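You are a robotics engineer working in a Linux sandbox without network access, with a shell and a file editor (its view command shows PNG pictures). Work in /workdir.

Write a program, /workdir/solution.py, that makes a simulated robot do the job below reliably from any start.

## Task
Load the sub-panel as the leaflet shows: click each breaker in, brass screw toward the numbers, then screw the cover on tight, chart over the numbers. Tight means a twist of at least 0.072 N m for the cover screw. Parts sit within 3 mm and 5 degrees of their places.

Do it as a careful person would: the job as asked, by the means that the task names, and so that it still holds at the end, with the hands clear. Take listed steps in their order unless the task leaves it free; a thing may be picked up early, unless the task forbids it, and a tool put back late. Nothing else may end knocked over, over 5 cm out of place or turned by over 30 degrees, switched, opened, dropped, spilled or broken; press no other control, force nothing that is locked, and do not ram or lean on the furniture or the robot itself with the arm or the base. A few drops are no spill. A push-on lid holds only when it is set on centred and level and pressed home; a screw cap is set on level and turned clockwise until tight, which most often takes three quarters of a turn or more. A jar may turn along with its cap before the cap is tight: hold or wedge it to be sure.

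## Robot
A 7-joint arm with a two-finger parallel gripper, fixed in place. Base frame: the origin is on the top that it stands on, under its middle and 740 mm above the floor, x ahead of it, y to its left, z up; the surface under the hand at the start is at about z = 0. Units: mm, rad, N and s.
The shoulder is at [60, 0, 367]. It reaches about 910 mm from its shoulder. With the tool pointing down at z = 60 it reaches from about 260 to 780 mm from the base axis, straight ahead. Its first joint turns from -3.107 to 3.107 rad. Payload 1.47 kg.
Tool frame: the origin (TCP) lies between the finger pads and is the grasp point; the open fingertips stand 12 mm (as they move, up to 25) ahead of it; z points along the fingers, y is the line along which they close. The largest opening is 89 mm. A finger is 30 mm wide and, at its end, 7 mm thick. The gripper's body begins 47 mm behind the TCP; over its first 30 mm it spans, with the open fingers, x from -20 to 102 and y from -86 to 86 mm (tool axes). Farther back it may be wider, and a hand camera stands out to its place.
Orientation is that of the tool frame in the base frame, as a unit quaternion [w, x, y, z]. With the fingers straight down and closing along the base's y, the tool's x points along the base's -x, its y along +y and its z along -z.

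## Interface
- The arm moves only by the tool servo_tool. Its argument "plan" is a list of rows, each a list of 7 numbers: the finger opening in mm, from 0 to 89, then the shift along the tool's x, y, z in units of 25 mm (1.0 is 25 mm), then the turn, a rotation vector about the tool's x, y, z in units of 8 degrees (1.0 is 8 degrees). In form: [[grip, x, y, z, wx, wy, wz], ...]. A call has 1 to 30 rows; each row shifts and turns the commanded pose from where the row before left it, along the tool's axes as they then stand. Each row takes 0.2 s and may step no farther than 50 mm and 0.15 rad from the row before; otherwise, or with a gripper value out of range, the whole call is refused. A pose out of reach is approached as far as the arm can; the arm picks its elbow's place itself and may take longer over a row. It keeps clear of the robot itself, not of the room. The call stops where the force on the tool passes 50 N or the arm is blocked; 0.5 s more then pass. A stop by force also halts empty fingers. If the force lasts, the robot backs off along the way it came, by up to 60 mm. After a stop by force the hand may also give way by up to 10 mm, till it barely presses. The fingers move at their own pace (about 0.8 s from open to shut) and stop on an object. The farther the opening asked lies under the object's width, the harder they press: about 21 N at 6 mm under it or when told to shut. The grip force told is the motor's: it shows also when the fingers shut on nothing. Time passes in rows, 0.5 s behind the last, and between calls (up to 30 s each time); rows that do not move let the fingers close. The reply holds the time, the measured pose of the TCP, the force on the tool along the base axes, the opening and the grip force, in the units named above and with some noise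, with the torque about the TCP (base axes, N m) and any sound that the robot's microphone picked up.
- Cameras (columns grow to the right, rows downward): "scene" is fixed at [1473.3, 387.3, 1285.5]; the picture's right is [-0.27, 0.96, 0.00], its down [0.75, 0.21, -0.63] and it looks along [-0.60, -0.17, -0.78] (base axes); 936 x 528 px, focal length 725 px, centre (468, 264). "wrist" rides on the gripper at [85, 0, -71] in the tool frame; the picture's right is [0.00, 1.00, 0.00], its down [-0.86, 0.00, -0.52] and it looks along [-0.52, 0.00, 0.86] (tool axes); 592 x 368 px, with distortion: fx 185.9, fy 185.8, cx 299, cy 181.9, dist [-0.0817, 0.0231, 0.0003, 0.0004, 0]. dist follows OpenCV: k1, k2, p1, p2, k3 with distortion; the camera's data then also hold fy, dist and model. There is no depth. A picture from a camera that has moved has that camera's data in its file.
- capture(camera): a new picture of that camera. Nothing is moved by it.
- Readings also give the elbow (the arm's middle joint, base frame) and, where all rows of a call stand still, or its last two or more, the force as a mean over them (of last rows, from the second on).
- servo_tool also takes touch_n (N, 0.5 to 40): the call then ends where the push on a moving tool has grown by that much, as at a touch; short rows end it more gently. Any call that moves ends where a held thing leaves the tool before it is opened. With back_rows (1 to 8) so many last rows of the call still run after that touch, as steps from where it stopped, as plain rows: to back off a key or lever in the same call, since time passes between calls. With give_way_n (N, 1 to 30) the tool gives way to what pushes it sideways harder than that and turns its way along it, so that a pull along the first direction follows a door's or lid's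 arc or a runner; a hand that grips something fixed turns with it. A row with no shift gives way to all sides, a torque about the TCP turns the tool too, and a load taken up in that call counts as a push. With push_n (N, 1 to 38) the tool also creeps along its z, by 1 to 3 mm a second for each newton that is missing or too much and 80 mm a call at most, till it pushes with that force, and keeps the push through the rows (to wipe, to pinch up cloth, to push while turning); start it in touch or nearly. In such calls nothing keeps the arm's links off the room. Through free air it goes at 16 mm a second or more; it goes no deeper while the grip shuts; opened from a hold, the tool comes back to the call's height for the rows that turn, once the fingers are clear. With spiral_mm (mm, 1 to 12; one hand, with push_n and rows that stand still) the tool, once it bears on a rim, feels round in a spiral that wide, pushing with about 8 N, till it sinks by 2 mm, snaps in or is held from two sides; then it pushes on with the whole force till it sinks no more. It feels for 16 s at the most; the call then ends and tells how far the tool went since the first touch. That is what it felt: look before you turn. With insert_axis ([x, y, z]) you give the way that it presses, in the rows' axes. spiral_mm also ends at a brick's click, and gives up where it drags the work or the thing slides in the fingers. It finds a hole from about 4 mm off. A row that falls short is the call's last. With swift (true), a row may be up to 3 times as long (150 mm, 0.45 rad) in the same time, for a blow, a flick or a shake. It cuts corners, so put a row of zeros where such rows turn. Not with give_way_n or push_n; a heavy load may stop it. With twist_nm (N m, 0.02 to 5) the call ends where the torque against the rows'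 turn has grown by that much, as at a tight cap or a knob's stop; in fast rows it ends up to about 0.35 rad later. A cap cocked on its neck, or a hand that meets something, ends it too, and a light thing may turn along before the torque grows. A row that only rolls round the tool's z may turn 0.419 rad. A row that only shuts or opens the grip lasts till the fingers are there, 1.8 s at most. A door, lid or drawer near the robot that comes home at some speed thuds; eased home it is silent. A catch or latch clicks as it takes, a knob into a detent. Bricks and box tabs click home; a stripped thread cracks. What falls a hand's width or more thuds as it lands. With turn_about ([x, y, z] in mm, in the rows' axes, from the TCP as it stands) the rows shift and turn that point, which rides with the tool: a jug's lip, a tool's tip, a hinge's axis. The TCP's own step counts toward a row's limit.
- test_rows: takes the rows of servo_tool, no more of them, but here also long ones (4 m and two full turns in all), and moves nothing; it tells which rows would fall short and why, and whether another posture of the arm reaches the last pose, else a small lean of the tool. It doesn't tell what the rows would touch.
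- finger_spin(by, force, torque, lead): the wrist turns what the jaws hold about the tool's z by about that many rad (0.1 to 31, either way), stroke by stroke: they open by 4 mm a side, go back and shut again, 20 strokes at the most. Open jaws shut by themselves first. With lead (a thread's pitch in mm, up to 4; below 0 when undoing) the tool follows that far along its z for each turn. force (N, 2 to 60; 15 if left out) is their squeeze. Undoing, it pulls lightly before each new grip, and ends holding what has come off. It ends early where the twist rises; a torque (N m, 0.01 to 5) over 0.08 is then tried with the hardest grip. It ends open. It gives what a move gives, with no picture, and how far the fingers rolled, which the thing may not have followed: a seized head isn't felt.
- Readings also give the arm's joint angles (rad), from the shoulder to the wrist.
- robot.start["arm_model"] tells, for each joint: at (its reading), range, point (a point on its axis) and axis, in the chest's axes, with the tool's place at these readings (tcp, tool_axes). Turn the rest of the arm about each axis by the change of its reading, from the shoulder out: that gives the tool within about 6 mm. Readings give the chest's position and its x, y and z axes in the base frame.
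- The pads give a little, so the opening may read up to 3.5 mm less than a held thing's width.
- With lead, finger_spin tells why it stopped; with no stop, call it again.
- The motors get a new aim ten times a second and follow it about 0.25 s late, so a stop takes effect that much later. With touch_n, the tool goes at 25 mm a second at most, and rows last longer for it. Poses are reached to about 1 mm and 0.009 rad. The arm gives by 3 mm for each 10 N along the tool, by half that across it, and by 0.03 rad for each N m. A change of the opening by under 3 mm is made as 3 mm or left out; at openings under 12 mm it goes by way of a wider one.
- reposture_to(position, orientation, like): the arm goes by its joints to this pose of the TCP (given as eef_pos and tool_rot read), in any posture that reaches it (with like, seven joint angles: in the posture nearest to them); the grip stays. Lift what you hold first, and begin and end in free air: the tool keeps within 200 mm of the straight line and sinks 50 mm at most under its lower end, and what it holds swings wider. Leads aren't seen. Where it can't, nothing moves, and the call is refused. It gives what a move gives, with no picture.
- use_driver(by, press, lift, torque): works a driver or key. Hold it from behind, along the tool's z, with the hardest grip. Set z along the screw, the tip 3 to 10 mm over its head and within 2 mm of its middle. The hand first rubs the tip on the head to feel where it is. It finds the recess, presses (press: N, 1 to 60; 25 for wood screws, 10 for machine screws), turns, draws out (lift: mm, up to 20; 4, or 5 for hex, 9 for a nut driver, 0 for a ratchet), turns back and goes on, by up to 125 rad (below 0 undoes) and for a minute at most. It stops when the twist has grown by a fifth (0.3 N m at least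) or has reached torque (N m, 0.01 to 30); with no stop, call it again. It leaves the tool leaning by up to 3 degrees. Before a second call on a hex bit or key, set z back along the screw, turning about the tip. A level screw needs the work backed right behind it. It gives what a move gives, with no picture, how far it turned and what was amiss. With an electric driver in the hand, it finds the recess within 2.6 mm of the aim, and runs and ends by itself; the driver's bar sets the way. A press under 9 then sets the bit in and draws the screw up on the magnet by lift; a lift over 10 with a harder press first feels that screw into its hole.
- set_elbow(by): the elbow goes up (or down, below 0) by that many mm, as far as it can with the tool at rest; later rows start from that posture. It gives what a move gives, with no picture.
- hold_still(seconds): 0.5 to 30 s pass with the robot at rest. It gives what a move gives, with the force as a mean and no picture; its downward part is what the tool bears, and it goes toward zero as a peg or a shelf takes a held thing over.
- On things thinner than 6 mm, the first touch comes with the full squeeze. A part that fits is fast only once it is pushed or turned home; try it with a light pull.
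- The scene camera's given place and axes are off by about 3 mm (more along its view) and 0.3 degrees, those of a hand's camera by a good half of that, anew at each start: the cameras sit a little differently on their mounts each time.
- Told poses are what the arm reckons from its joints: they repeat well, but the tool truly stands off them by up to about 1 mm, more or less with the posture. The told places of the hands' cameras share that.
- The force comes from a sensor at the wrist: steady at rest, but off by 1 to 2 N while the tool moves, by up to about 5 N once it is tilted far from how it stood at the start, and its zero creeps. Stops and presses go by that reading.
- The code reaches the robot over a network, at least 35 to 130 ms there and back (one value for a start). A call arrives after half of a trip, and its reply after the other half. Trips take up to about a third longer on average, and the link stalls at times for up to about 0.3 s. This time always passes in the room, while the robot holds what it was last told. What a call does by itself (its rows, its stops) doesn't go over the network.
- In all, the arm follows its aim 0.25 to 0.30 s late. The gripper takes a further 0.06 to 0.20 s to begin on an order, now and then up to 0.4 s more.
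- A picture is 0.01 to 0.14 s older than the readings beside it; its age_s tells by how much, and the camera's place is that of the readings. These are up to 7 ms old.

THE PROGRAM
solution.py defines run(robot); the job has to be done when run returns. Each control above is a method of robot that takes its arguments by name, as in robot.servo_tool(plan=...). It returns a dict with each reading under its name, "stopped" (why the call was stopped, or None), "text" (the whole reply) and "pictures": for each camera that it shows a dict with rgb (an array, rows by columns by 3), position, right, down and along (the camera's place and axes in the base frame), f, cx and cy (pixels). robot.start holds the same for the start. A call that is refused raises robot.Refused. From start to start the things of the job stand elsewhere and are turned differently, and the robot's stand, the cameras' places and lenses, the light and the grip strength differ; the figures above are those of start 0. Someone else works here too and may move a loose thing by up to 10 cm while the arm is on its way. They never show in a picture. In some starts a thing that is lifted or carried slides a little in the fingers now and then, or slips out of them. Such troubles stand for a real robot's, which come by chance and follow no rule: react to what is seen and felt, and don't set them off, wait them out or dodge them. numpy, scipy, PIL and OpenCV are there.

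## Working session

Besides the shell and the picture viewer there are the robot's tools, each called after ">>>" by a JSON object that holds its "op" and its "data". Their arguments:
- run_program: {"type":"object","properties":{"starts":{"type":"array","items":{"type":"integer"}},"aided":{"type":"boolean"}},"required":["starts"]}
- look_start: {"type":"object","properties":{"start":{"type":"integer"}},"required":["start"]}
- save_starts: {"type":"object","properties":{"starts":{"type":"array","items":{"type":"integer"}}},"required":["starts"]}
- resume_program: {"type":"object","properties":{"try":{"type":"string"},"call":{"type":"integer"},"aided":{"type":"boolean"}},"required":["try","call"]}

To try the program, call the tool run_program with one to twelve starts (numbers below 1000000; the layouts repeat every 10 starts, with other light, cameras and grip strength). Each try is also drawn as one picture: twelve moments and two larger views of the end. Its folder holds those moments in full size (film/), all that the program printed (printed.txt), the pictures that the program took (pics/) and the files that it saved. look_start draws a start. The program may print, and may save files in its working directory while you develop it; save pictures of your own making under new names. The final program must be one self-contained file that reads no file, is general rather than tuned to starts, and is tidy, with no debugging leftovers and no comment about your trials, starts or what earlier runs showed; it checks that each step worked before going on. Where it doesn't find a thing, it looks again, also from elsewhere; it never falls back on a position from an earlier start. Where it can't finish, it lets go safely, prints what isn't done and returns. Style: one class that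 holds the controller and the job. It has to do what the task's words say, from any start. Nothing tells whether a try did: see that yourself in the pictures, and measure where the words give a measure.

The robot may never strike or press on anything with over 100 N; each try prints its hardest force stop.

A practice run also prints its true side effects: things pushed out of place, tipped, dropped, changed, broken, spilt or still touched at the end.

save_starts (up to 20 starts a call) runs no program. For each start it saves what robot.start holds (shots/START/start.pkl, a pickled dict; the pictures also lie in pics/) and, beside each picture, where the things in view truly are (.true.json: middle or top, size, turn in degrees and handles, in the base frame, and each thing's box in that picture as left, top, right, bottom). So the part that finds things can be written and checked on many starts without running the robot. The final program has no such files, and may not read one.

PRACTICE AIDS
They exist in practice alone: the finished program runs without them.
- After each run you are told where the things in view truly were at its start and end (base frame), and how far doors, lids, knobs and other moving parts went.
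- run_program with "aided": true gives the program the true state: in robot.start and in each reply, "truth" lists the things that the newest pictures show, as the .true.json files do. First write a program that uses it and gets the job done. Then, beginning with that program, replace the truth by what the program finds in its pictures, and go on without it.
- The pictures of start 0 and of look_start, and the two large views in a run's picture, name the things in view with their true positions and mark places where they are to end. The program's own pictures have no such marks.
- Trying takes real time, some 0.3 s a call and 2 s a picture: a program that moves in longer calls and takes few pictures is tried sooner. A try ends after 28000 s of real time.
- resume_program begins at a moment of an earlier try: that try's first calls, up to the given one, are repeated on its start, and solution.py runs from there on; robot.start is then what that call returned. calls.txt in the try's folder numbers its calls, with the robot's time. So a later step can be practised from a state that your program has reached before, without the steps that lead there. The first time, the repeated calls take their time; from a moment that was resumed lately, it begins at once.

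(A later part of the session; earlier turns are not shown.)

```bash
cd /workdir; ls runs | tail -15; grep -B8 -A4 "passed its limit" /workdir/runs/058_start139/trace.txt | cut -c1-400; grep -B5 -A3 SETBACK /workdir/runs/058_start139/log.txt | cut -c1-300
```

```text
054_start128
054_start129
055_start129
056_start9
057_start9
058_start130
058_start131
058_start132
058_start133
058_start134
058_start135
058_start136
058_start137
058_start138
058_start139
966 servo_tool {'plan': (1, [0.0, 0.0, 0.0], 22.0)} t=1645.4 eef_pos=[598.9, 23.3, 112.9] ft_force=[-0.2, -0.6, 0.4] torque=[0.09, -0.01, 0.0] opening=21.9 q [ 0.05  0.55 -0.01  1.96  0.01  0.64  2.66]
967 servo_tool {'plan': (4, [0.0, -0.0, 16.9], 22.0)} t=1646.8 eef_pos=[598.6, 23.1, 95.8] ft_force=[-0.2, -0.6, 0.4] torque=[0.09, -0.01, -0.01] opening=21.9 q [ 0.06  0.59 -0.01  1.96  0.01  0.6   2.65]
968 servo_tool {'plan': (1, [-0.4, -0.6, 0.0], 22.0)} t=1647.6 eef_pos=[599.4, 21.8, 95.8] ft_force=[0.0, -0.7, 0.4] torque=[0.1, 0.01, -0.01] opening=21.9 q [ 0.05  0.59 -0.01  1.95  0.01  0.6   2.65]
969 servo_tool {'plan': (1, [-0.3, 0.9, 0.0], 22.0)} t=1648.4 eef_pos=[599.5, 23.3, 95.6] ft_force=[0.0, -0.5, 0.4] torque=[0.08, 0.02, -0.01] opening=21.9 q [ 0.06  0.59 -0.01  1.95  0.01  0.6   2.65]
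970 servo_tool {'plan': (1, [0.5, -0.4, -0.2], 22.0)} t=1649.2 eef_pos=[599.5, 23.2, 95.7] ft_force=[0.1, -0.5, 0.5] torque=[0.08, 0.03, -0.01] opening=21.9 q [ 0.06  0.59 -0.01  1.95  0.01  0.6   2.65]
971 servo_tool {'plan': (1, [0.4, -0.3, -0.1], 22.0)} t=1650.1 eef_pos=[599.5, 22.2, 95.7] ft_force=[0.3, -0.6, 0.5] torque=[0.09, 0.06, 0.0] opening=21.9 q [ 0.05  0.59 -0.01  1.95  0.01  0.6   2.65]
972 servo_tool {'plan': (1, [0.0, 0.0, 0.0], 0.0)} t=1651.3 eef_pos=[598.9, 23.4, 95.5] ft_force=[-1.4, 1.5, 0.7] torque=[0.11, 0.05, 0.0] opening=8.9 q [ 0.05  0.59 -0.01  1.95  0.01  0.6   2.65]
973 servo_tool {'plan': (4, [0.0, 0.0, 0.0], 0.0), 'push_n': 3.0, 'insert_axis': [0.0, 0.0, 1.0]} t=1652.7 eef_pos=[598.8, 23.3, 95.5] ft_force=[-1.3, 1.7, 2.4] torque=[0.14, 0.07, 0.0] opening=8.9 q [ 0.05  0.59 -0.01  1.96  0.02  0.6   2.65]
974 finger_spin {'by': 28.274333882308092, 'force': 15, 'torque': 0.055, 'lead': 0.8} t=1696.3 eef_pos=[599.3, 23.9, 96.9] ft_force=[-1.1, -0.9, 2.7] torque=[0.1, 0.02, -0.01] opening=0.0 stopped=the force on the tool passed its limit at 50 N (the readings are from after the stop); the commanded pose is now the measured one q [ 0.01  0.59  0.04  1.95 -0.06  0.61  0.27]
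975 servo_tool {'plan': (1, [-0.1, 0.2, -20.0], 22.0)} t=1697.7 eef_pos=[599.8, 25.0, 116.8] ft_force=[0.2, -0.6, 0.5] torque=[0.09, 0.04, -0.01] opening=21.9 q [ 0.01  0.55  0.04  1.95 -0.05  0.66  0.27]
976 reposture_to {} t=1698.8 eef_pos=[598.8, 22.9, 122.9] ft_force=[0.4, -0.6, 0.3] torque=[0.09, 0.08, -0.01] opening=21.9 q [0.04 0.53 0.   1.96 0.   0.66 0.04] like [ 0.04  0.53 -0.    1.96  0.    0.66  0.04] to [599.  23. 123.]
977 servo_tool {'plan': (1, [21.3, -21.2, 10.0], 22.0)} t=1699.6 eef_pos=[620.8, 43.8, 112.7] ft_force=[0.5, -0.7, 0.4] torque=[0.1, 0.07, -0.01] opening=21.9 q [ 0.07  0.61  0.    1.84 -0.    0.69  0.08]
978 servo_tool {'plan': (1, [0.0, 0.0, 0.0], 0.0)} t=1700.8 eef_pos=[620.6, 44.4, 112.3] ft_force=[0.2, -0.7, 0.4] torque=[0.11, 0.04, -0.01] opening=0.0 q [ 0.07  0.61  0.01  1.85 -0.    0.69  0.08]
```

```bash
cd /workdir; cat src/b_motion.py
```

```text
    # ------------------------------------------------------------------ kinematics and clearance

    def forward(self, joints):
        """Tool poses, joint points and joint axes for many postures."""
        count = len(joints)
        rotation, offset = np.tile(np.eye(3), (count, 1, 1)), np.zeros((count, 3))
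        points, axes = np.zeros((count, 7, 3)), np.zeros((count, 7, 3))
        change = (joints - self.home.joints)[:, :, None, None]
        for i, (point, axis) in enumerate(zip(self.home.points, self.home.axes)):
            points[:, i], axes[:, i] = rotation @ point + offset, rotation @ axis
            cross = np.cross(np.eye(3), axis)
            rotation = rotation @ (np.eye(3) + np.sin(change[:, i]) * cross
                                   + (1 - np.cos(change[:, i])) * (cross @ cross))
            offset = points[:, i] - rotation @ point
        moved = np.tile(np.eye(4), (count, 1, 1))
        moved[:, :3, :3], moved[:, :3, 3] = rotation, offset
        return moved @ self.home.tool, points, axes

    def solve(self, poses, seeds, wrap=False, loose=False):
        """Postures near the seeds that reach the poses with the elbow high, and which ones do.

        With loose, the tool may lean a little where the wrist would else have to whirl.
        """
        weights = np.repeat([1 / 300, 0.15 if loose else 1], 3)
        joints = np.array(seeds, float)
        miss = np.ones(len(joints))
        todo = np.arange(len(joints))
        for _ in range(45):
            tool, points, axes = self.forward(joints[todo])
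            slant = poses[todo, :3, :3] @ np.swapaxes(tool[:, :3, :3], 1, 2)
            error = weights * np.hstack([poses[todo, :3, 3] - tool[:, :3, 3],
                                         Rotation.from_matrix(slant).as_rotvec()])
            miss[todo] = np.linalg.norm(error, axis=1)
            effect = weights * np.concatenate([np.cross(axes, tool[:, None, :3, 3] - points), axes], 2)
            pull = (effect @ error[..., None])[..., 0] - 1e-3 * loose * (joints - seeds)[todo]
            pull[:, 2] -= 2e-4 * joints[todo, 2]
            pinned = ((joints[todo] <= self.limits[:, 0]) & (pull < 0)
                      | (joints[todo] >= self.limits[:, 1]) & (pull > 0))
            damping = (2e-4 + 1e-3 * loose + 0.02 * miss[todo, None] ** 2 + 1e3 * pinned) + 2e-4 * np.eye(7)[2]
            normal = effect @ np.swapaxes(effect, 1, 2) + damping[..., None] * np.eye(7)
            step = np.linalg.solve(normal, pull[..., None])[..., 0]
            size = np.abs(step).max(axis=1)
            moved = joints[todo] + step * np.minimum(1, 0.5 / (size + 1e-9))[:, None]
            if wrap:
                moved[:, 6] = (moved[:, 6] + np.pi) % (2 * np.pi) - np.pi
            joints[todo] = np.clip(moved, *self.limits.T)
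            todo = todo[size > 2e-3]
            if not len(todo):
                break
        return joints, miss < (0.03 if loose else 3e-3)

    def strain(self, joints):
        """How awkward postures are: elbow aside, wrist flipped or straight, a joint near its stop."""
        room = np.minimum(joints - self.limits[:, 0], self.limits[:, 1] - joints)
        straight = np.exp(-(joints[:, 5] / 0.3) ** 2) * (0.4 + np.abs(joints[:, 4]))
        return (1.5 * np.abs(joints[:, 2]) + 0.5 * np.clip(np.abs(joints[:, 4]) - 1.6, 0, None)
                + straight + 3 * np.clip(0.25 - room, 0, None).sum(axis=1))

    def postures(self, poses, near=None):
        """The best posture for each pose and its cost, which is infinite where there is none."""
        poses = np.reshape(poses, (-1, 4, 4))
        weight = 0.15 if near is None and not self.held else 0.4
        near = self.joints if near is None else near
        wrists = [(0, 1.0), (1.5, 1.1), (-1.5, 1.1), (0, -0.6), (2.8, 0.6), (-2.8, 0.6)]
        goals = np.repeat(poses, len(wrists), axis=0)
        seeds = np.tile([(0, 0.5, 0, 1.9, roll, bend, 0) for roll, bend in wrists], (len(poses), 1))
        seeds[:, 0] = bearing(carry(goals, -247 * Z) - BASE)
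        left = np.swapaxes(self.forward(seeds)[0], 1, 2)[:, :3, :3] @ goals[:, :3, :3]
        seeds[:, 6] = np.arctan2(left[:, 1, 0] - left[:, 0, 1], left[:, 0, 0] + left[:, 1, 1])
        joints, reached = self.solve(goals, seeds, wrap=True)
        cost = self.strain(joints) + weight * np.abs(joints - near).sum(axis=1)
        cost[~reached | (self.arm_room(joints) < 5)] = np.inf
        best = np.arange(len(poses)) * len(wrists) + cost.reshape(len(poses), -1).argmin(axis=1)
        return joints[best], cost[best]

    def obstacles(self, without=()):
        """Everything known to stand in the room, as (pose, boxes)."""
        things = [self.panel, self.leaflet, self.cover, self.driver, *self.breakers]
        return [(np.eye(4), [box]) for box in STAND] + [
            (thing.pose, thing.boxes) for thing in things
            if thing and not any(thing is other for other in (self.held, *without))]

    def distance(self, points, without=()):
        """How far the points are from the nearest obstacle, the table aside."""
        least = np.full(points.shape[:-1], np.inf)
        for pose, boxes in self.obstacles(without) + self.walls:
            local = (points - pose[:3, 3]) @ pose[:3, :3]
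            for box in np.reshape(boxes, (-1, 3, 2)):
                outside = np.maximum(np.maximum(box[:, 0] - local, local - box[:, 1]), 0)
                least = np.minimum(least, np.einsum("...i,...i", outside, outside))
        return np.sqrt(least)

    def hand_room(self, poses, opening, without=(), load=None):
        """The least gap round the hand and its load. Only blades and load may near the table."""
        hand = hand_balls(opening)
        balls = hand if load is None else np.vstack([hand, load])
        centres = carry(np.reshape(poses, (-1, 4, 4)), balls[:, :3])
        gaps = self.distance(centres, without) - balls[:, 3]
        above = centres[:, 18:len(hand), 2] - hand[18:, 3]
        return np.minimum(gaps.min(axis=1), above.min(axis=1))

    def arm_room(self, joints):
        """The least gap round the wrist and the forearm."""
        _, points, axes = self.forward(joints)
        back, across, radii = np.transpose([(0, 0, 58), (0, -28, 54), (0, 28, 54), (70, 0, 50),
                                            (140, 0, 46), (210, 0, 46), (280, 0, 50)])
        centres = points[:, 4, None] - back[:, None] * axes[:, 4, None] + across[:, None] * axes[:, 5, None]
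        gaps = np.minimum(self.distance(centres), centres[..., 2]) - radii
        return gaps.min(axis=1)

    # ------------------------------------------------------------------------------------ motion

    def note(self, reply):
        self.reply = reply
        self.pose = shift(reply["eef_pos"])
        self.pose[:3, :3] = Rotation.from_quat(np.roll(reply["tool_rot"], -1)).as_matrix()
        self.joints = np.array(reply["joint angles"], float)
        self.opening = float(reply["opening"])
        return self.listen(reply)

    def listen(self, reply):
        """A breaker pops as it comes loose; which one it was cannot be heard."""
        if "pop" in str(reply.get("heard")):
            self.unsure = list(SLOTS)
        return reply

    def rows(self, start, goal, step, swing):
        """Even rows along the straight way from one pose to another."""
        way = goal[:3, 3] - start[:3, 3]
        spin = Rotation.from_matrix(start[:3, :3].T @ goal[:3, :3]).as_rotvec()
        count = int(np.ceil(max(np.linalg.norm(way) / step, np.linalg.norm(spin) / swing, 1)))
        return [[self.grip, *(way @ (start @ turn(spin * i / count))[:3, :3] / count / 25).tolist(),
                 *(spin / count / (8 * DEG)).tolist()] for i in range(count)]

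    def move(self, *goals, step=40.0, swing=0.13, touch=None):
        """Goes straight through the goals. With touch, tells whether a touch ended the move."""
        start, plan = self.aim, []
        for before, goal in zip((start, *goals), goals):
            plan += self.rows(before, goal, step, swing)
        options = {"touch_n": touch} if touch else {}
        for first in range(0, len(plan), 30):
            reply = self.note(self.robot.servo_tool(plan=plan[first:first + 30], **options))
            if reply["stopped"]:
                self.aim = self.pose.copy()
                if touch and "as much as was asked" in reply["stopped"]:
                    return True
                raise Setback(f"the arm was stopped: {reply['stopped']}")
        self.aim = goals[-1].copy()
        if np.linalg.norm(self.pose[:3, 3] - self.aim[:3, 3]) > 3:
            self.rest()
            if np.linalg.norm(self.pose[:3, 3] - self.aim[:3, 3]) > 8:
                self.aim = self.pose.copy()
                raise Unreachable("the arm fell short")
        return False

    def settle(self, goal, within=0.45, step=40.0):
        """Moves to the goal and takes out what the readings show to be left, short of pushing aside."""
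        free = np.array(self.reply["ft_force"][:2])
        self.move(goal, step=step)
        for _ in range(4):
            there = np.linalg.norm(self.pose[:3, 3] - goal[:3, 3]) < within and angle_between(self.pose, goal) < 0.007
            if there or np.linalg.norm(self.reply["ft_force"][:2] - free) > 1.2:
                break
            self.aim = self.pose.copy()
            self.move(goal)

    def draw_back(self, far=RUN_UP, touch=None):
        """Draws the hand back along the fingers, or straight up where the arm cannot do that."""
        with suppress(Unreachable):
            if not self.move(self.aim @ shift(-far * Z), step=15, touch=touch):
                return
        self.move(shift(far * Z) @ self.aim, step=15, touch=touch)

    def rest(self, seconds=0.5):
        """Stands still; gives the mean force on the tool."""
        return np.array(self.note(self.robot.hold_still(seconds=seconds))["mean force"])

        self.grip = float(opening)
        self.note(self.robot.servo_tool(plan=[[self.grip, 0, 0, 0, 0, 0, 0]]))

    def press(self, force, axis=Z, rows=4, **options):
        """Pushes along an axis of the tool with that force."""
        reply = self.note(self.robot.servo_tool(
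            plan=[[self.grip, 0, 0, 0, 0, 0, 0]] * rows, push_n=float(force),
            insert_axis=unit(axis).tolist(), **options))
        self.aim = self.pose.copy()
        if not reply["stopped"]:
            self.aim = self.pose @ shift(unit(axis) * 0.3 * force)
        return reply

    def plumb(self):
        """The way, in the tool's axes, to push straight down: the arm gives outward under load."""
        return unit(-Z - 0.5 * unit((self.pose[:3, 3] - BASE) * [1, 1, 0])) @ self.pose[:3, :3]

    @staticmethod
    def sweep(start, goal, count=2):
        """Postures along the straight way in joint space."""
        return np.linspace(start, goal, max(int(np.abs(goal - start).max() / 0.05) + 2, count))

    def low_route(self, goal, joints, without):
        """Postures along a way that keeps the load low and over the table; None if there is none."""
        middle = self.load[:, :3].mean(axis=0)
        start, end = carry(self.pose, middle), carry(goal, middle)
        seeds = self.sweep(self.joints, joints, int(np.linalg.norm(end - start) / 12) + 2)
        shares, rises, ways = np.linspace(0, 1, len(seeds)), np.arange(0, 300, 10.0), []
        for bulge in (0, -50, 50, -110, 110):
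            line = start + np.outer(shares, end - start) + np.outer(
                np.sin(np.pi * shares) * bulge, unit(np.cross(Z, end - start + 1e-6 * X)))
            tools = self.forward(seeds)[0]
            tools[:, :3, 3] += line - carry(tools, middle)
            raised = np.array([shift(Z * rise) @ tools for rise in rises])
            balls = np.vstack([hand_balls(self.opening), self.load])
            room = np.minimum(self.hand_room(raised, self.opening, without, self.load).reshape(len(rises), -1),
                              (carry(raised, balls[:, :3])[..., 2] - balls[:, 3]).min(axis=2))
            need = rises[np.logical_and.accumulate(room[::-1] > 13)[::-1].argmax(axis=0)]
            need[room[-1] <= 13] = rises[-1]
            steps = np.abs(np.arange(len(need)) - np.arange(len(need))[:, None])
            rise = (need - 9 * np.maximum(steps - 1, 0)).max(axis=1)
            tools[:, 2, 3] += rise
            way, reached = self.solve(tools, seeds, loose=True)
            shafts = all(room[rises <= rise[end], end].min() >= min(room[0, end] - 1.5, 2.5) for end in (0, -1))
            if (reached.all() and shafts and np.abs(np.diff(way, axis=0)).max() < 0.3
                    and self.arm_room(way).min() > 5
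                    and self.hand_room(self.forward(way)[0], self.opening, without, self.load).min() > 6):
                edge = np.maximum(190 - self.inland(line), 30)
                ways.append((np.mean((line[:, 2] + rise) * edge) * (1 + abs(bulge) / 400), rise[0], way, rise[-1]))
        return min(ways, key=lambda row: row[0])[1:] if ways else None

    def route(self, goal, joints, without):
        """Heights to rise by before and to sink by after a free swing to the goal, and its ends."""
        rises = np.array([0.0, 40, 80, 130, 190, 260, 340])
        ends = []
        for pose, seed in ((self.pose, self.joints), (goal, joints)):
            raised = np.array([shift(Z * rise) @ pose for rise in rises])
            found, reached = self.solve(raised, np.tile(seed, (len(rises), 1)))
            found[0], reached[0] = seed, True
            for room in (self.hand_room(raised, self.grip, without, self.load), self.arm_room(found)):
                reached &= np.logical_and.accumulate(room >= min(room[0] - 1, 2.5))
            ends.append(list(zip(rises[reached], found[reached])))
        pairs = sorted(product(*ends), key=lambda pair: pair[0][0] + pair[1][0])
        for gap, ((rise, first), (sink, last)) in product((18, 9), pairs):
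            way = self.sweep(first, last)
            tools = self.forward(way)[0]
            lowest = carry(tools, np.vstack([hand_balls(self.grip), self.load])[:, :3])[..., 2].min()
            if (lowest > 20 and self.hand_room(tools, self.grip, without, self.load).min() > gap
                    and self.arm_room(way).min() > 5):
                return rise, way, sink
        raise Unreachable("no free way there")

    def travel(self, goal, joints=None, without=()):
        """Takes the hand to a pose in free air, over whatever stands in between."""
        if joints is None:
            (joints,), (cost,) = self.postures(goal)
            if not np.isfinite(cost):
                raise Unreachable("a pose is out of reach")
        for _ in range(3):
            low = self.held and self.low_route(goal, joints, without)
            rise, way, sink = low or self.route(goal, joints, without)
            if rise:
                self.move(shift(Z * rise) @ self.aim, step=15 if self.held else 40)
            if np.abs(self.joints - way[0]).max() < 0.25 or low:
                break
        if self.held: self.log("carry", bool(low), rise, len(way), sink, np.abs(way[:, 5]).min(), self.forward(way)[0][:, 2, 3].max())
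        tools = self.forward(way)[0]
        tools[-1] = shift(Z * sink) @ goal
        if low and np.abs(way[:, 5]).min() > 0.3:
            self.glide(tools[(len(tools) - 1) % 2::2])
        else:
            self.hop(way, tools)
        if sink:
            self.move(goal, step=15 if self.held else 40)

    def glide(self, tools):
        """Goes through the poses by rows, and raises the elbow where these let it wander aside."""
        for stretch in np.array_split(tools, len(tools) // 11 + 1):
            self.move(*stretch)
            if abs(self.joints[2]) > 0.5:
                with suppress(self.robot.Refused):
                    self.note(self.robot.set_elbow(by=150))

    def keeps_to(self, joints, tools):
        """Whether a swing by the joints to that posture takes the hand through these poses."""
        swung = carry(self.forward(self.sweep(self.joints, joints, len(tools)))[0], [0 * Z, EYE]).reshape(-1, 6)
        places = carry(tools, [0 * Z, EYE]).reshape(-1, 6)
        shares = np.linspace(0, len(places) - 1, len(swung))
        places = np.transpose([np.interp(shares, np.arange(len(places)), column) for column in places.T])
        return (np.abs(places - swung).max() < 8
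                and np.abs(places - np.linspace(places[0], places[-1], len(places)))[:, :3].max() < 45)

    def swing_to(self, pose, joints):
        """Goes to a pose by the joints; tells whether the robot agreed to."""
        try:
            reply = self.note(self.robot.reposture_to(
                position=pose[:3, 3].tolist(), like=joints.tolist(),
                orientation=np.roll(Rotation.from_matrix(pose[:3, :3]).as_quat(), 1).tolist()))
        except self.robot.Refused:
            return False
        self.aim = self.pose.copy() if reply["stopped"] else pose
        if reply["stopped"]:
            raise Setback(f"the arm was stopped: {reply['stopped']}")
        return True

    def hop(self, way, tools):
        """Follows the postures by the joints, in as few swings as keep to the tool's way.

        A swing may miss a posture whose wrist is bent far back, so those are reached by rows.
        """
        at, last = 0, len(way) - 1
        while at < last:
            ends = [end for end in range(last, at, -1) if way[end, 5] > -0.6]
            end = next((end for end in ends if self.keeps_to(way[end], tools[at:end + 1])), None)
            if not (end and self.swing_to(tools[end], way[end])):
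                if ends: self.log("no hop", at, end, len(way), self.joints - way[at])
                end = end or (min(at + 4, last) if ends else last)
                self.glide(tools[end:at:-2][::-1])
            at = end

    def jitter(self, count):
        """Costs by chance, so that a step that failed is not tried the same way again."""
        return self.random.random(count) * min(self.tries, 3) * 0.7

    def travel_best(self, poses, costs):
        """Travels to the one of the poses that costs least, its posture counted in."""
        order = np.argsort(costs)[:min(np.isfinite(costs).sum(), 90)]
        if len(order):
            joints, strain = self.postures(poses[order])
            for k in np.argsort(costs[order] + strain)[:min(np.isfinite(strain).sum(), 6)]:
                try:
                    self.travel(poses[order[k]], joints[k])
                    return order[k]
                except Unreachable:
                    pass
        raise Unreachable("no pose for this is within reach")
```

```bash
cd /workdir; cat src/h_screws.py; sed -n '950,1010p' runs/058_start139/trace.txt | cut -c1-260
```

```text
    # ------------------------------------------------------------------------------------ screws

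    def hole(self, side):
        """The mouth of the cover's hole on that side, as near as can be over that of its lug."""
        return (carry(self.cover.pose, [0, LUG * side, 0]) + carry(self.panel.pose, [0, LUG * side, RIM + 2])) / 2

    def see_screw(self, place, radius=25):
        """Looks closely at a place; gives the screw that lies there, or None."""
        views = []
        for side, least in ((80, 0.72), (-80, 0.81)):
            views.append(self.look(place, 150, bearing(place - BASE) + side * DEG))
            score, pose = self.match(views, SCREW_PATTERN, place, radius, 0.5, masks=self.open_masks(views))[0]
            self.log("screw", score, pose[:2, 3], bearing(pose[:3, 0]) / DEG)
            if score < least:
                return None
            place, radius = pose[:3, 3], 18
        return SimpleNamespace(pose=pose @ SCREW_REST, boxes=SCREW)

    def find_screw(self):
        """Finds a screw among the specks on the table; where there is none, looks the table over."""
        self.set_grip(89)
        for stations, height in (([], 0), (LOW_STATIONS, 220), (MORE_STATIONS + NEAR_STATIONS, 290)):
            if stations:
                views = self.overview(stations, height)
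                found = self.match(views, SPECK_PATTERN, (380, 0), 480, 2, 8, 22, self.open_masks(views))
                self.log("specks", np.array([[score, *pose[:2, 3]] for score, pose in found]).ravel())
                self.specks = [pose[:3, 3] for score, pose in found if score > 0.68 and self.inland(pose[:3, 3]) > 5]
            while self.specks:
                try:
                    screw = self.see_screw(self.specks.pop(0))
                except Unreachable:
                    continue
                if screw:
                    return screw
        raise Setback("no screw is in sight")

    def free_screw(self, screw):
        """Lays a screw where it can be taken from above; gives the place."""
        joints, costs = self.pick_costs(screw, SCREW_GRIPS)
        if not np.isfinite(costs.min()):
            raise Setback("no way to take the screw")
        grip, joints = SCREW_GRIPS[costs.argmin()], joints[costs.argmin()]
        moves = np.array(list(product(range(-200, 201, 20), range(-200, 201, 20), [0])))
        places = np.array([shift(move) @ screw.pose for move in moves])
        places[:, 2, 3] = SCREW_REST[2, 3]
        around = np.array(list(product(range(-30, 31, 6), range(-24, 25, 6), [0])))
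        far = np.linalg.norm(moves, axis=1)
        bare = self.bare_table(self.look(screw.pose[:3, 3], 300), screw)(carry(places, around)).all(axis=1)
        bare &= self.distance(places[:, :3, 3]) > 60
        costs = far[bare] / 100 + sum(
            self.grip_costs(places[bare] @ hold.pose, hold.opening, [], None, 8, near)[1]
            for hold, near in ((grip, joints), (SCREW_GRIPS[0], None))) if bare.any() else far + np.inf
        if not np.isfinite(costs.min()):
            raise Setback("no place to lay the screw down")
        place = places[bare][costs.argmin()]
        self.log("free screw", grip.width, grip.pose[:3, 2], place[:3, 3])
        self.take(screw, grip, joints, feel=True)
        self.travel(shift(25 * Z) @ place @ inverse(screw.in_hand))
        self.set_down(place)
        return place[:3, 3]

    def upright_poses(self, point, length, count=36, lean=0.0):
        """Tool poses that hold the held thing tip down on a point, turned all ways about it."""
        tip = turn(Y * np.pi / 2) @ shift(-length * X) @ inverse(self.held.in_hand)
        tip = turn(unit(np.cross(Z, tip[:3, 2])) * lean) @ tip
        return np.array([flat(point, heading) @ tip for heading in np.arange(count) * 2 * np.pi / count])

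    def drop_in(self, side):
        """Feels with the held screw for the hole on that side, and lets it drop in."""
        leans = np.array([0, 6, 12]) * DEG
        poses = np.vstack([self.upright_poses(self.hole(side), 16, 72, lean) for lean in leans])
        room = np.min([self.hand_room(shift(x, y, 0) @ poses, 22) for x, y in product((-3, 3), repeat=2)], axis=0)
        costs = 12 * np.repeat(leans, 72) + 8 / np.maximum(room, 1e-3) + self.postures(poses)[1] / 2
        costs[(room < 2) | (self.hand_room(shift(-8 * Z) @ poses, 22) < 0.3)] = np.inf
        tool = poses[self.travel_best(shift(25 * Z) @ poses, costs + self.jitter(len(poses)))]
        self.log("insert", tool[:3, 2], self.joints, self.opening)
        for offset in PROBES:
            if not self.holding():
                raise Setback("the screw has slipped")
            self.settle(shift(1.1 * offset + 3.5 * Z) @ tool, within=0.3, step=10)
            self.move(shift(-12.5 * Z) @ self.aim, step=1, touch=2)
            self.log("probe", (self.pose - tool)[:3, 3], self.opening)
            if tool[2, 3] - self.pose[2, 3] > 5.5:
                self.release(0)
                self.move(shift(30 * Z) @ self.aim, step=10)
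                return
            self.move(shift((tool[2, 3] + 3.5 - self.aim[2, 3]) * Z) @ self.aim)
        raise Setback("the screw did not find its hole")

    def sound(self, tool, above):
        """Lowers the shut fingers from so far above a pose till they touch; gives that height."""
        self.move(shift(20 * Z) @ tool)
        self.set_grip(0)
        self.move(shift(above * Z) @ tool)
        if not self.move(shift(-6 * Z) @ tool, step=1, touch=2):
            raise Setback("the cover is not where it was")
        height = self.pose[2, 3] - tool[2, 3]
        self.move(shift(20 * Z) @ tool)
        return height

    def feel_head(self, side):
        """How far a screw's head stands over the cover at a hole, and the pose to pinch it in."""
        poses = np.array([downward(self.hole(side) + 25 * Z, heading) for heading in np.arange(12) * 30 * DEG])
        tool = poses[self.travel_best(shift(30 * Z) @ poses, self.jitter(len(poses)))]
        level = self.sound(shift(30 * self.panel.pose[:3, 0]) @ tool, 7)
        top = self.sound(tool, 14)
        self.log("head", top - level, level)
        return top - level, shift((top - 2.5) * Z) @ tool

    def start_screw(self, side):
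        """Finds a screw and stands it in the hole on that side."""
        for count in range(6):
            if (count or self.tries) and self.feel_head(side)[0] > 2.5:
                return
            screw = self.find_screw()
            self.specks.insert(0, screw.pose[:3, 3] * [1, 1, 0])
            joints, costs = self.pick_costs(screw, SCREW_GRIPS[:1])
            if np.isfinite(costs[0]):
                self.take(screw, SCREW_GRIPS[0], joints[0], feel=True)
                self.specks.pop(0)
                self.drop_in(side)
            else:
                self.specks[0] = self.free_screw(screw) * [1, 1, 0]
        raise Setback("no screw stays in the hole")

    def run_down(self, side):
        """Spins the screw in that hole down with the fingers, till its head bears on the cover."""
        stalled = False
        for _ in range(8):
            height, tool = self.feel_head(side)
            if height < 2.5:
                raise Setback("the screw is not in its hole")
            if height < 5.2 and stalled:
                return
            self.set_grip(22)
            self.settle(tool, step=5)
            self.set_grip(0)
            self.log("grip", self.opening, self.reply["ft_force"])
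            self.press(3)
            reply = self.note(self.robot.finger_spin(by=float(min((height - 3) / 0.8 * 2 * np.pi, 31)),
                                                     force=15, torque=0.055, lead=0.8))
            self.log("spin", reply.get("fingers rolled"), reply.get("strokes"), reply["stopped"], (self.pose - tool)[:3, 3])
            stalled = reply["stopped"] or height < 4.5
            self.aim, self.grip = self.pose.copy(), 22.0
            self.move(shift(20 * Z) @ self.aim)
        raise Setback("the screw does not go down")
950 servo_tool {'plan': (1, [0.8, -0.1, -0.4], 22.0)} t=1624.0 eef_pos=[600.0, 22.2, 96.3] ft_force=[0.0, -0.3, 0.4] torque=[0.05, 0.01, 0.0] opening=21.9 q [ 0.07  0.59 -0.03  1.95  0.03  0.61  2.64]
951 servo_tool {'plan': (1, [0.0, 0.0, 0.0], 0.0)} t=1625.2 eef_pos=[598.5, 23.0, 96.6] ft_force=[-1.5, 0.7, 1.3] torque=[0.17, 0.02, -0.01] opening=8.9 q [ 0.07  0.59 -0.03  1.95  0.03  0.61  2.64]
952 servo_tool {'plan': (4, [0.0, 0.0, 0.0], 0.0), 'push_n': 3.0, 'insert_axis': [0.0, 0.0, 1.0]} t=1626.9 eef_pos=[599.7, 21.0, 98.2] ft_force=[0.0, -0.4, 1.5] torque=[0.07, 0.02, -0.02] opening=0.0 stopped=stopped in row 4: the held thing left the tool; the 
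953 finger_spin {'by': 25.91813939211577, 'force': 15, 'torque': 0.055, 'lead': 0.8} t=1629.0 eef_pos=[600.1, 20.9, 98.3] ft_force=[0.1, -0.4, 0.6] torque=[0.06, 0.02, -0.01] opening=0.0 stopped=the jaws are shut, and hold nothing q [ 0.07  0.59 -0.04  1.95  0
954 servo_tool {'plan': (1, [0.0, 0.0, -20.0], 22.0)} t=1630.3 eef_pos=[600.0, 21.0, 118.2] ft_force=[-0.1, -0.5, 0.4] torque=[0.08, 0.0, 0.0] opening=21.9 q [ 0.08  0.54 -0.04  1.95  0.03  0.65  2.64]
955 reposture_to {} t=1631.4 eef_pos=[599.1, 22.7, 122.8] ft_force=[-0.1, -0.5, 0.3] torque=[0.08, -0.01, -0.01] opening=21.9 q [ 0.04  0.53  0.01  1.96 -0.01  0.66  2.67] like [ 0.04  0.53 -0.    1.96  0.    0.66  2.66] to [599.  23. 123.]
956 servo_tool {'plan': (1, [-29.0, 7.7, 10.0], 22.0)} t=1632.3 eef_pos=[620.6, 44.3, 112.7] ft_force=[-0.1, -0.4, 0.4] torque=[0.07, -0.01, -0.01] opening=21.9 q [ 0.07  0.61  0.01  1.85 -0.01  0.68  2.7 ]
957 servo_tool {'plan': (1, [0.0, 0.0, 0.0], 0.0)} t=1633.5 eef_pos=[620.6, 44.1, 112.7] ft_force=[0.0, -0.5, 0.4] torque=[0.08, 0.0, -0.01] opening=0.0 q [ 0.07  0.61  0.01  1.85 -0.01  0.68  2.7 ]
958 servo_tool {'plan': (1, [0.0, -0.0, 13.0], 0.0)} t=1634.5 eef_pos=[620.5, 43.7, 99.4] ft_force=[0.0, -0.5, 0.3] torque=[0.08, 0.0, 0.0] opening=0.0 q [ 0.07  0.64  0.    1.85 -0.01  0.66  2.7 ]
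959 servo_tool {'plan': (13, [0.0, -0.0, 13.0], 0.0), 'touch_n': 2} t=1637.1 eef_pos=[620.2, 43.7, 91.7] ft_force=[0.1, -0.6, 0.7] torque=[0.1, -0.02, -0.01] opening=0.0 stopped=stopped in row 10: the force on the tool changed by as much as was asked; the comm
960 servo_tool {'plan': (1, [-0.3, 0.0, -21.0], 0.0)} t=1638.0 eef_pos=[620.4, 44.1, 112.7] ft_force=[0.2, -0.7, 0.6] torque=[0.1, 0.04, 0.0] opening=0.0 q [ 0.08  0.61  0.    1.85 -0.    0.68  2.7 ]
961 servo_tool {'plan': (1, [29.0, -7.7, -0.0], 0.0)} t=1638.8 eef_pos=[599.4, 23.2, 112.7] ft_force=[-0.3, -0.5, 0.4] torque=[0.09, -0.02, -0.01] opening=0.0 q [ 0.05  0.55 -0.    1.96  0.    0.64  2.66]
962 servo_tool {'plan': (1, [0.0, 0.0, 0.0], 0.0)} t=1639.7 eef_pos=[599.5, 23.0, 112.8] ft_force=[-0.1, -0.5, 0.4] torque=[0.08, 0.0, -0.01] opening=0.0 q [ 0.05  0.55 -0.    1.96  0.    0.64  2.66]
963 servo_tool {'plan': (1, [0.0, -0.0, 6.0], 0.0)} t=1640.5 eef_pos=[599.7, 23.1, 106.9] ft_force=[0.0, -0.7, 0.5] torque=[0.11, 0.02, 0.0] opening=0.0 q [ 0.05  0.56 -0.01  1.95  0.    0.62  2.66]
964 servo_tool {'plan': (20, [0.0, -0.0, 20.0], 0.0), 'touch_n': 2} t=1643.2 eef_pos=[599.9, 22.9, 98.3] ft_force=[0.0, -0.7, 0.9] torque=[0.11, 0.01, -0.01] opening=0.0 stopped=stopped in row 11: the force on the tool changed by as much as was asked; the comm
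965 servo_tool {'plan': (1, [0.6, 0.2, -14.4], 0.0)} t=1644.2 eef_pos=[598.9, 23.2, 112.9] ft_force=[0.0, -0.5, 0.3] torque=[0.06, 0.01, 0.0] opening=0.0 q [ 0.05  0.55 -0.01  1.96  0.01  0.63  2.66]
966 servo_tool {'plan': (1, [0.0, 0.0, 0.0], 22.0)} t=1645.4 eef_pos=[598.9, 23.3, 112.9] ft_force=[-0.2, -0.6, 0.4] torque=[0.09, -0.01, 0.0] opening=21.9 q [ 0.05  0.55 -0.01  1.96  0.01  0.64  2.66]
967 servo_tool {'plan': (4, [0.0, -0.0, 16.9], 22.0)} t=1646.8 eef_pos=[598.6, 23.1, 95.8] ft_force=[-0.2, -0.6, 0.4] torque=[0.09, -0.01, -0.01] opening=21.9 q [ 0.06  0.59 -0.01  1.96  0.01  0.6   2.65]
968 servo_tool {'plan': (1, [-0.4, -0.6, 0.0], 22.0)} t=1647.6 eef_pos=[599.4, 21.8, 95.8] ft_force=[0.0, -0.7, 0.4] torque=[0.1, 0.01, -0.01] opening=21.9 q [ 0.05  0.59 -0.01  1.95  0.01  0.6   2.65]
969 servo_tool {'plan': (1, [-0.3, 0.9, 0.0], 22.0)} t=1648.4 eef_pos=[599.5, 23.3, 95.6] ft_force=[0.0, -0.5, 0.4] torque=[0.08, 0.02, -0.01] opening=21.9 q [ 0.06  0.59 -0.01  1.95  0.01  0.6   2.65]
970 servo_tool {'plan': (1, [0.5, -0.4, -0.2], 22.0)} t=1649.2 eef_pos=[599.5, 23.2, 95.7] ft_force=[0.1, -0.5, 0.5] torque=[0.08, 0.03, -0.01] opening=21.9 q [ 0.06  0.59 -0.01  1.95  0.01  0.6   2.65]
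971 servo_tool {'plan': (1, [0.4, -0.3, -0.1], 22.0)} t=1650.1 eef_pos=[599.5, 22.2, 95.7] ft_force=[0.3, -0.6, 0.5] torque=[0.09, 0.06, 0.0] opening=21.9 q [ 0.05  0.59 -0.01  1.95  0.01  0.6   2.65]
972 servo_tool {'plan': (1, [0.0, 0.0, 0.0], 0.0)} t=1651.3 eef_pos=[598.9, 23.4, 95.5] ft_force=[-1.4, 1.5, 0.7] torque=[0.11, 0.05, 0.0] opening=8.9 q [ 0.05  0.59 -0.01  1.95  0.01  0.6   2.65]
973 servo_tool {'plan': (4, [0.0, 0.0, 0.0], 0.0), 'push_n': 3.0, 'insert_axis': [0.0, 0.0, 1.0]} t=1652.7 eef_pos=[598.8, 23.3, 95.5] ft_force=[-1.3, 1.7, 2.4] torque=[0.14, 0.07, 0.0] opening=8.9 q [ 0.05  0.59 -0.01  1.96  0.02  0.6   2.65]
974 finger_spin {'by': 28.274333882308092, 'force': 15, 'torque': 0.055, 'lead': 0.8} t=1696.3 eef_pos=[599.3, 23.9, 96.9] ft_force=[-1.1, -0.9, 2.7] torque=[0.1, 0.02, -0.01] opening=0.0 stopped=the force on the tool passed its limit at 50 N (the readings are
975 servo_tool {'plan': (1, [-0.1, 0.2, -20.0], 22.0)} t=1697.7 eef_pos=[599.8, 25.0, 116.8] ft_force=[0.2, -0.6, 0.5] torque=[0.09, 0.04, -0.01] opening=21.9 q [ 0.01  0.55  0.04  1.95 -0.05  0.66  0.27]
976 reposture_to {} t=1698.8 eef_pos=[598.8, 22.9, 122.9] ft_force=[0.4, -0.6, 0.3] torque=[0.09, 0.08, -0.01] opening=21.9 q [0.04 0.53 0.   1.96 0.   0.66 0.04] like [ 0.04  0.53 -0.    1.96  0.    0.66  0.04] to [599.  23. 123.]
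977 servo_tool {'plan': (1, [21.3, -21.2, 10.0], 22.0)} t=1699.6 eef_pos=[620.8, 43.8, 112.7] ft_force=[0.5, -0.7, 0.4] torque=[0.1, 0.07, -0.01] opening=21.9 q [ 0.07  0.61  0.    1.84 -0.    0.69  0.08]
978 servo_tool {'plan': (1, [0.0, 0.0, 0.0], 0.0)} t=1700.8 eef_pos=[620.6, 44.4, 112.3] ft_force=[0.2, -0.7, 0.4] torque=[0.11, 0.04, -0.01] opening=0.0 q [ 0.07  0.61  0.01  1.85 -0.    0.69  0.08]
979 servo_tool {'plan': (1, [0.0, -0.0, 13.0], 0.0)} t=1701.6 eef_pos=[621.7, 44.3, 100.1] ft_force=[0.7, -0.8, 0.5] torque=[0.13, 0.1, 0.0] opening=0.0 q [ 0.07  0.64  0.    1.85 -0.    0.65  0.08]
980 servo_tool {'plan': (13, [0.0, -0.0, 13.0], 0.0), 'touch_n': 2} t=1704.1 eef_pos=[620.4, 43.8, 91.6] ft_force=[0.3, -0.7, 1.0] torque=[0.11, 0.07, -0.01] opening=0.0 stopped=stopped in row 10: the force on the tool changed by as much as was asked; the comm
981 servo_tool {'plan': (1, [0.2, -0.1, -21.1], 0.0)} t=1704.9 eef_pos=[620.1, 43.8, 112.4] ft_force=[0.4, -0.7, 0.3] torque=[0.1, 0.07, 0.0] opening=0.0 q [ 0.07  0.61  0.    1.86 -0.    0.68  0.08]
982 servo_tool {'plan': (1, [-21.3, 21.2, 0.0], 0.0)} t=1705.9 eef_pos=[598.8, 22.8, 112.8] ft_force=[0.3, -0.8, 0.6] torque=[0.12, 0.05, -0.01] opening=0.0 q [0.04 0.55 0.   1.96 0.   0.63 0.04]
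983 servo_tool {'plan': (1, [0.0, 0.0, 0.0], 0.0)} t=1706.7 eef_pos=[599.1, 23.3, 112.8] ft_force=[0.3, -0.7, 0.6] torque=[0.11, 0.05, 0.0] opening=0.0 q [0.04 0.55 0.   1.96 0.   0.63 0.04]
984 servo_tool {'plan': (1, [0.0, -0.0, 6.0], 0.0)} t=1707.5 eef_pos=[599.3, 23.3, 106.7] ft_force=[0.3, -0.7, 0.5] torque=[0.11, 0.06, -0.01] opening=0.0 q [0.04 0.56 0.   1.96 0.   0.62 0.04]
985 servo_tool {'plan': (20, [0.0, -0.0, 20.0], 0.0), 'touch_n': 2} t=1710.6 eef_pos=[599.2, 23.2, 96.9] ft_force=[0.2, -0.8, 1.0] torque=[0.12, 0.05, -0.01] opening=0.0 stopped=stopped in row 12: the force on the tool changed by as much as was asked; the comm
986 servo_tool {'plan': (1, [0.1, 0.5, -15.8], 0.0)} t=1711.4 eef_pos=[598.6, 22.0, 112.6] ft_force=[0.3, -0.7, 0.3] torque=[0.1, 0.06, -0.01] opening=0.0 q [0.04 0.55 0.   1.96 0.   0.64 0.04]
987 servo_tool {'plan': (1, [0.0, 0.0, 0.0], 22.0)} t=1712.6 eef_pos=[598.9, 22.0, 112.7] ft_force=[0.3, -0.6, 0.3] torque=[0.1, 0.06, -0.01] opening=21.9 q [0.04 0.55 0.   1.96 0.   0.64 0.04]
988 servo_tool {'plan': (4, [0.0, -0.0, 18.3], 22.0)} t=1714.0 eef_pos=[599.2, 22.0, 94.4] ft_force=[0.3, -0.7, 0.5] torque=[0.11, 0.06, 0.0] opening=21.9 q [0.04 0.59 0.   1.95 0.   0.6  0.04]
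989 servo_tool {'plan': (1, [0.1, -0.7, -0.0], 22.0)} t=1714.8 eef_pos=[599.2, 23.3, 94.4] ft_force=[0.3, -0.8, 0.5] torque=[0.12, 0.04, -0.01] opening=21.9 q [ 0.04  0.59  0.    1.95 -0.    0.6   0.04]
990 servo_tool {'plan': (1, [0.1, 0.6, 0.0], 22.0)} t=1715.7 eef_pos=[599.2, 23.2, 94.3] ft_force=[0.3, -0.9, 0.5] torque=[0.13, 0.05, 0.0] opening=21.9 q [0.04 0.59 0.   1.95 0.   0.6  0.04]
991 servo_tool {'plan': (1, [0.1, 0.5, -0.1], 22.0)} t=1716.5 eef_pos=[599.0, 21.9, 94.6] ft_force=[0.3, -0.7, 0.5] torque=[0.1, 0.06, -0.01] opening=21.9 q [0.04 0.59 0.   1.95 0.   0.6  0.04]
992 servo_tool {'plan': (1, [0.3, -0.8, 0.2], 22.0)} t=1717.3 eef_pos=[600.0, 22.9, 94.3] ft_force=[0.4, -0.5, 0.5] torque=[0.08, 0.06, 0.0] opening=21.9 q [0.04 0.6  0.   1.95 0.   0.6  0.04]
993 servo_tool {'plan': (1, [0.0, 0.0, 0.0], 0.0)} t=1718.5 eef_pos=[599.9, 23.0, 94.2] ft_force=[0.1, 0.0, 0.4] torque=[0.11, 0.05, 0.0] opening=8.9 q [0.04 0.6  0.   1.95 0.   0.6  0.04]
994 servo_tool {'plan': (4, [0.0, 0.0, 0.0], 0.0), 'push_n': 3.0, 'insert_axis': [0.0, 0.0, 1.0]} t=1719.9 eef_pos=[599.9, 23.0, 94.2] ft_force=[-1.1, -0.3, 2.9] torque=[0.12, 0.07, 0.01] opening=8.9 q [0.04 0.6  0.   1.95 0.   0.6  0.04]
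995 finger_spin {'by': 18.0641577581414, 'force': 15, 'torque': 0.055, 'lead': 0.8} t=1754.9 eef_pos=[598.7, 23.0, 92.7] ft_force=[0.1, -0.6, 0.5] torque=[0.09, 0.03, -0.01] opening=14.9 stopped=the twist at the wrist rose to the torque asked for q [ 0.32  0.6
996 servo_tool {'plan': (1, [-0.1, 0.1, -20.0], 22.0)} t=1755.7 eef_pos=[598.6, 22.9, 112.7] ft_force=[0.2, -0.5, 0.2] torque=[0.08, 0.03, 0.0] opening=21.6 q [ 0.34  0.58 -0.31  1.94  0.28  0.67  1.32]
997 reposture_to {} t=1756.9 eef_pos=[599.6, 22.5, 123.2] ft_force=[0.2, -0.8, 0.4] torque=[0.12, 0.03, 0.0] opening=21.6 q [ 0.06  0.53 -0.02  1.95  0.01  0.66  1.08] like [ 0.04  0.53 -0.    1.96  0.    0.66  1.09] to [599.  23. 123.]
998 servo_tool {'plan': (1, [-7.7, -29.0, 10.0], 22.0)} t=1757.7 eef_pos=[620.8, 43.3, 112.8] ft_force=[0.3, -0.8, 1.0] torque=[0.08, 0.02, 0.0] opening=21.6 q [ 0.09  0.61 -0.02  1.85  0.01  0.68  1.12]
999 servo_tool {'plan': (1, [0.0, 0.0, 0.0], 0.0)} t=1758.7 eef_pos=[620.7, 44.4, 112.5] ft_force=[0.1, -0.7, 0.6] torque=[0.1, 0.02, 0.0] opening=0.0 q [ 0.09  0.61 -0.01  1.85  0.01  0.68  1.12]
1000 servo_tool {'plan': (1, [0.0, -0.0, 13.0], 0.0)} t=1759.5 eef_pos=[620.7, 44.2, 100.0] ft_force=[0.3, -0.6, 0.5] torque=[0.09, 0.04, 0.0] opening=0.0 q [ 0.09  0.64 -0.01  1.85  0.01  0.65  1.12]
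1001 servo_tool {'plan': (13, [0.0, -0.0, 13.0], 0.0), 'touch_n': 2} t=1762.1 eef_pos=[620.9, 44.3, 91.8] ft_force=[0.3, -0.8, 1.0] torque=[0.12, 0.05, 0.0] opening=0.0 stopped=stopped in row 10: the force on the tool changed by as much as was asked; the comma
1002 servo_tool {'plan': (1, [0.1, 0.5, -20.9], 0.0)} t=1762.9 eef_pos=[619.1, 43.2, 112.3] ft_force=[0.2, -0.6, 0.2] torque=[0.09, 0.05, -0.02] opening=0.0 q [ 0.09  0.61 -0.02  1.86  0.01  0.68  1.12]
1003 servo_tool {'plan': (1, [7.7, 29.0, 0.0], 0.0)} t=1763.9 eef_pos=[598.9, 22.3, 112.7] ft_force=[0.3, -0.7, 0.4] torque=[0.09, 0.05, -0.01] opening=0.0 q [ 0.06  0.55 -0.02  1.96  0.02  0.63  1.08]
1004 servo_tool {'plan': (1, [0.0, 0.0, 0.0], 0.0)} t=1764.7 eef_pos=[599.0, 22.6, 112.5] ft_force=[0.4, -0.6, 0.4] torque=[0.1, 0.06, -0.01] opening=0.0 q [ 0.06  0.55 -0.02  1.96  0.02  0.63  1.08]
1005 servo_tool {'plan': (1, [0.0, -0.0, 6.0], 0.0)} t=1765.5 eef_pos=[599.0, 22.4, 106.8] ft_force=[0.2, -0.6, 0.5] torque=[0.08, 0.03, -0.01] opening=0.0 q [ 0.06  0.56 -0.02  1.96  0.02  0.62  1.08]
1006 servo_tool {'plan': (20, [0.0, -0.0, 20.0], 0.0), 'touch_n': 2} t=1768.9 eef_pos=[599.0, 22.5, 95.9] ft_force=[0.2, -0.6, 1.0] torque=[0.12, 0.05, 0.0] opening=0.0 stopped=stopped in row 14: the force on the tool changed by as much as was asked; the comma
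1007 servo_tool {'plan': (1, [-0.1, -0.3, -16.8], 0.0)} t=1769.7 eef_pos=[598.9, 22.5, 112.3] ft_force=[0.1, -0.7, 0.5] torque=[0.11, 0.02, -0.01] opening=0.0 q [ 0.06  0.55 -0.02  1.96  0.02  0.63  1.08]
1008 servo_tool {'plan': (1, [0.0, 0.0, 0.0], 89.0)} t=1771.5 eef_pos=[599.3, 22.5, 112.3] ft_force=[0.1, -0.7, 0.6] torque=[0.1, 0.02, -0.01] opening=88.8 q [ 0.06  0.55 -0.02  1.96  0.02  0.63  1.08]
1009 reposture_to {} t=1775.7 eef_pos=[627.0, -80.9, 125.5] ft_force=[1.1, -1.0, 1.0] torque=[0.09, 0.18, 0.07] opening=88.8 q [-0.24  0.58  0.02  1.89  0.56  0.64 -1.72] like [-0.22  0.58 -0.01  1.89  0.58  0.64 -1.74] to [627. -81. 126.]
1010 hold_still {'seconds': 0.5} t=1776.8 eef_pos=[626.9, -80.7, 125.4] ft_force=[1.1, -0.9, 0.9] torque=[0.1, 0.18, 0.08] opening=88.8 q [-0.24  0.58  0.02  1.89  0.56  0.64 -1.72]
```

```bash
cd /workdir; tail -40 runs/058_start139/log.txt | cut -c1-260; grep -n "^974\|^ *974" runs/058_start139/calls.txt | cut -c1-900; ls runs/058_start139 | head -40
```

```text
845 t1295 probe [-0.59  0.72 -8.28] 8.9
862 t1317 head 8.7 -1.0
862 t1317 CHECKPOINT 862 stage 15
874 t1331 head 8.9 -1.05
881 t1338 grip 8.9 [ 0.  -1.3  0.5]
883 t1409 spin 21.12 8 None [ 1.71 -1.67 -3.  ]
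896 t1426 head 6.1 -0.95
900 t1430 grip 8.9 [ 2.  -1.3  0.3]
902 t1506 spin 17.23 8 the twist at the wrist rose to the torque asked for [ 1.41 -0.97 -2.1 ]
914 t1521 head 4.0 -1.05
914 t1521 CHECKPOINT 914 stage 16
926 t1537 head 8.7 -0.9
929 t1541 grip 8.9 [ 0.  -0.4  0.2]
931 t1602 spin 18.5 7 None [-0.55  0.16 -2.7 ]
944 t1618 head 6.3 -0.8
951 t1625 grip 8.9 [-1.5  0.7  1.3]
953 t1629 spin 0.0 0 the jaws are shut, and hold nothing [ 0.85 -1.84  2.6 ]
965 t1644 head 6.6 -1.0
972 t1651 grip 8.9 [-1.4  1.5  0.7]
974 t1696 spin 10.12 4 the force on the tool passed its limit at 50 N (the readings are from after the stop); the commanded pose is now the measured one [0.05 1.16 1.1 ]
986 t1711 head 5.3 -1.1
993 t1718 grip 8.9 [0.1 0.  0.4]
995 t1755 spin 8.74 5 the twist at the wrist rose to the torque asked for [-0.55  0.26 -1.7 ]
1007 t1770 head 4.1 -0.9
1007 t1770 CHECKPOINT 1007 stage 17
1011 t1777 driver 0.71 [-1.21 -0.35 -0.1 ] [623.53 -73.18  14.98]
1024 t1793 took 33.2 [ 0.9   0.   -0.44]
1025 t1795 carry True 43.0 46 0.0 0.97 250.05
1047 t1834 recess 7 1.35 [ 2.26 -2.16  2.7 ]
1058 t1847 twists 48.0 0.01 [-0.84 -0.78 -0.95] [0.   0.01 0.01 0.07 0.12 0.13 0.1  0.18 0.18] [469.27 154.33  68.94] None
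1061 t1851 CHECKPOINT 1061 stage 18
1061 t1851 carry True 0.0 17 0.0 1.46 259.82
1069 t1869 recess 1 0.24 [-1.48  1.23  1.6 ]
1087 t1892 twists 108.0 0.03 [-0.81 -0.54 -0.97] [ 0.    0.07 -0.06 -0.07 -0.1  -0.09 -0.09 -0.08 -0.1  -0.08 -0.09 -0.02  0.1   0.13  0.21  0.24] [599.09  20.61  68.54] None
1090 t1896 CHECKPOINT 1090 stage 19
1090 t1896 carry True 0.0 67 10.0 1.0 247.58
1098 t1911 down 1.61
1105 t1920 driver 0.74 [-1.38 -0.03 -0.11] [624.1  -72.55  14.99]
1105 t1920 CHECKPOINT 1105 stage 20
1109 t1925 END 951.09 96.79
974:974 1696.3 s finger_spin
calls.txt
ck_0.pkl
ck_1007.pkl
ck_1061.pkl
ck_1090.pkl
ck_1105.pkl
ck_127.pkl
ck_191.pkl
ck_236.pkl
ck_286.pkl
ck_33.pkl
ck_356.pkl
ck_426.pkl
ck_497.pkl
ck_552.pkl
ck_618.pkl
ck_727.pkl
ck_80.pkl
ck_817.pkl
ck_862.pkl
ck_914.pkl
film
film.png
log.txt
pics
printed.txt
solution.py
trace.txt
v0006.pkl
v0009.pkl
v0012.pkl
v0015.pkl
v0018.pkl
v0021.pkl
v0024.pkl
v0027.pkl
v0030.pkl
v0033.pkl
v0037.pkl
v0052.pkl
```

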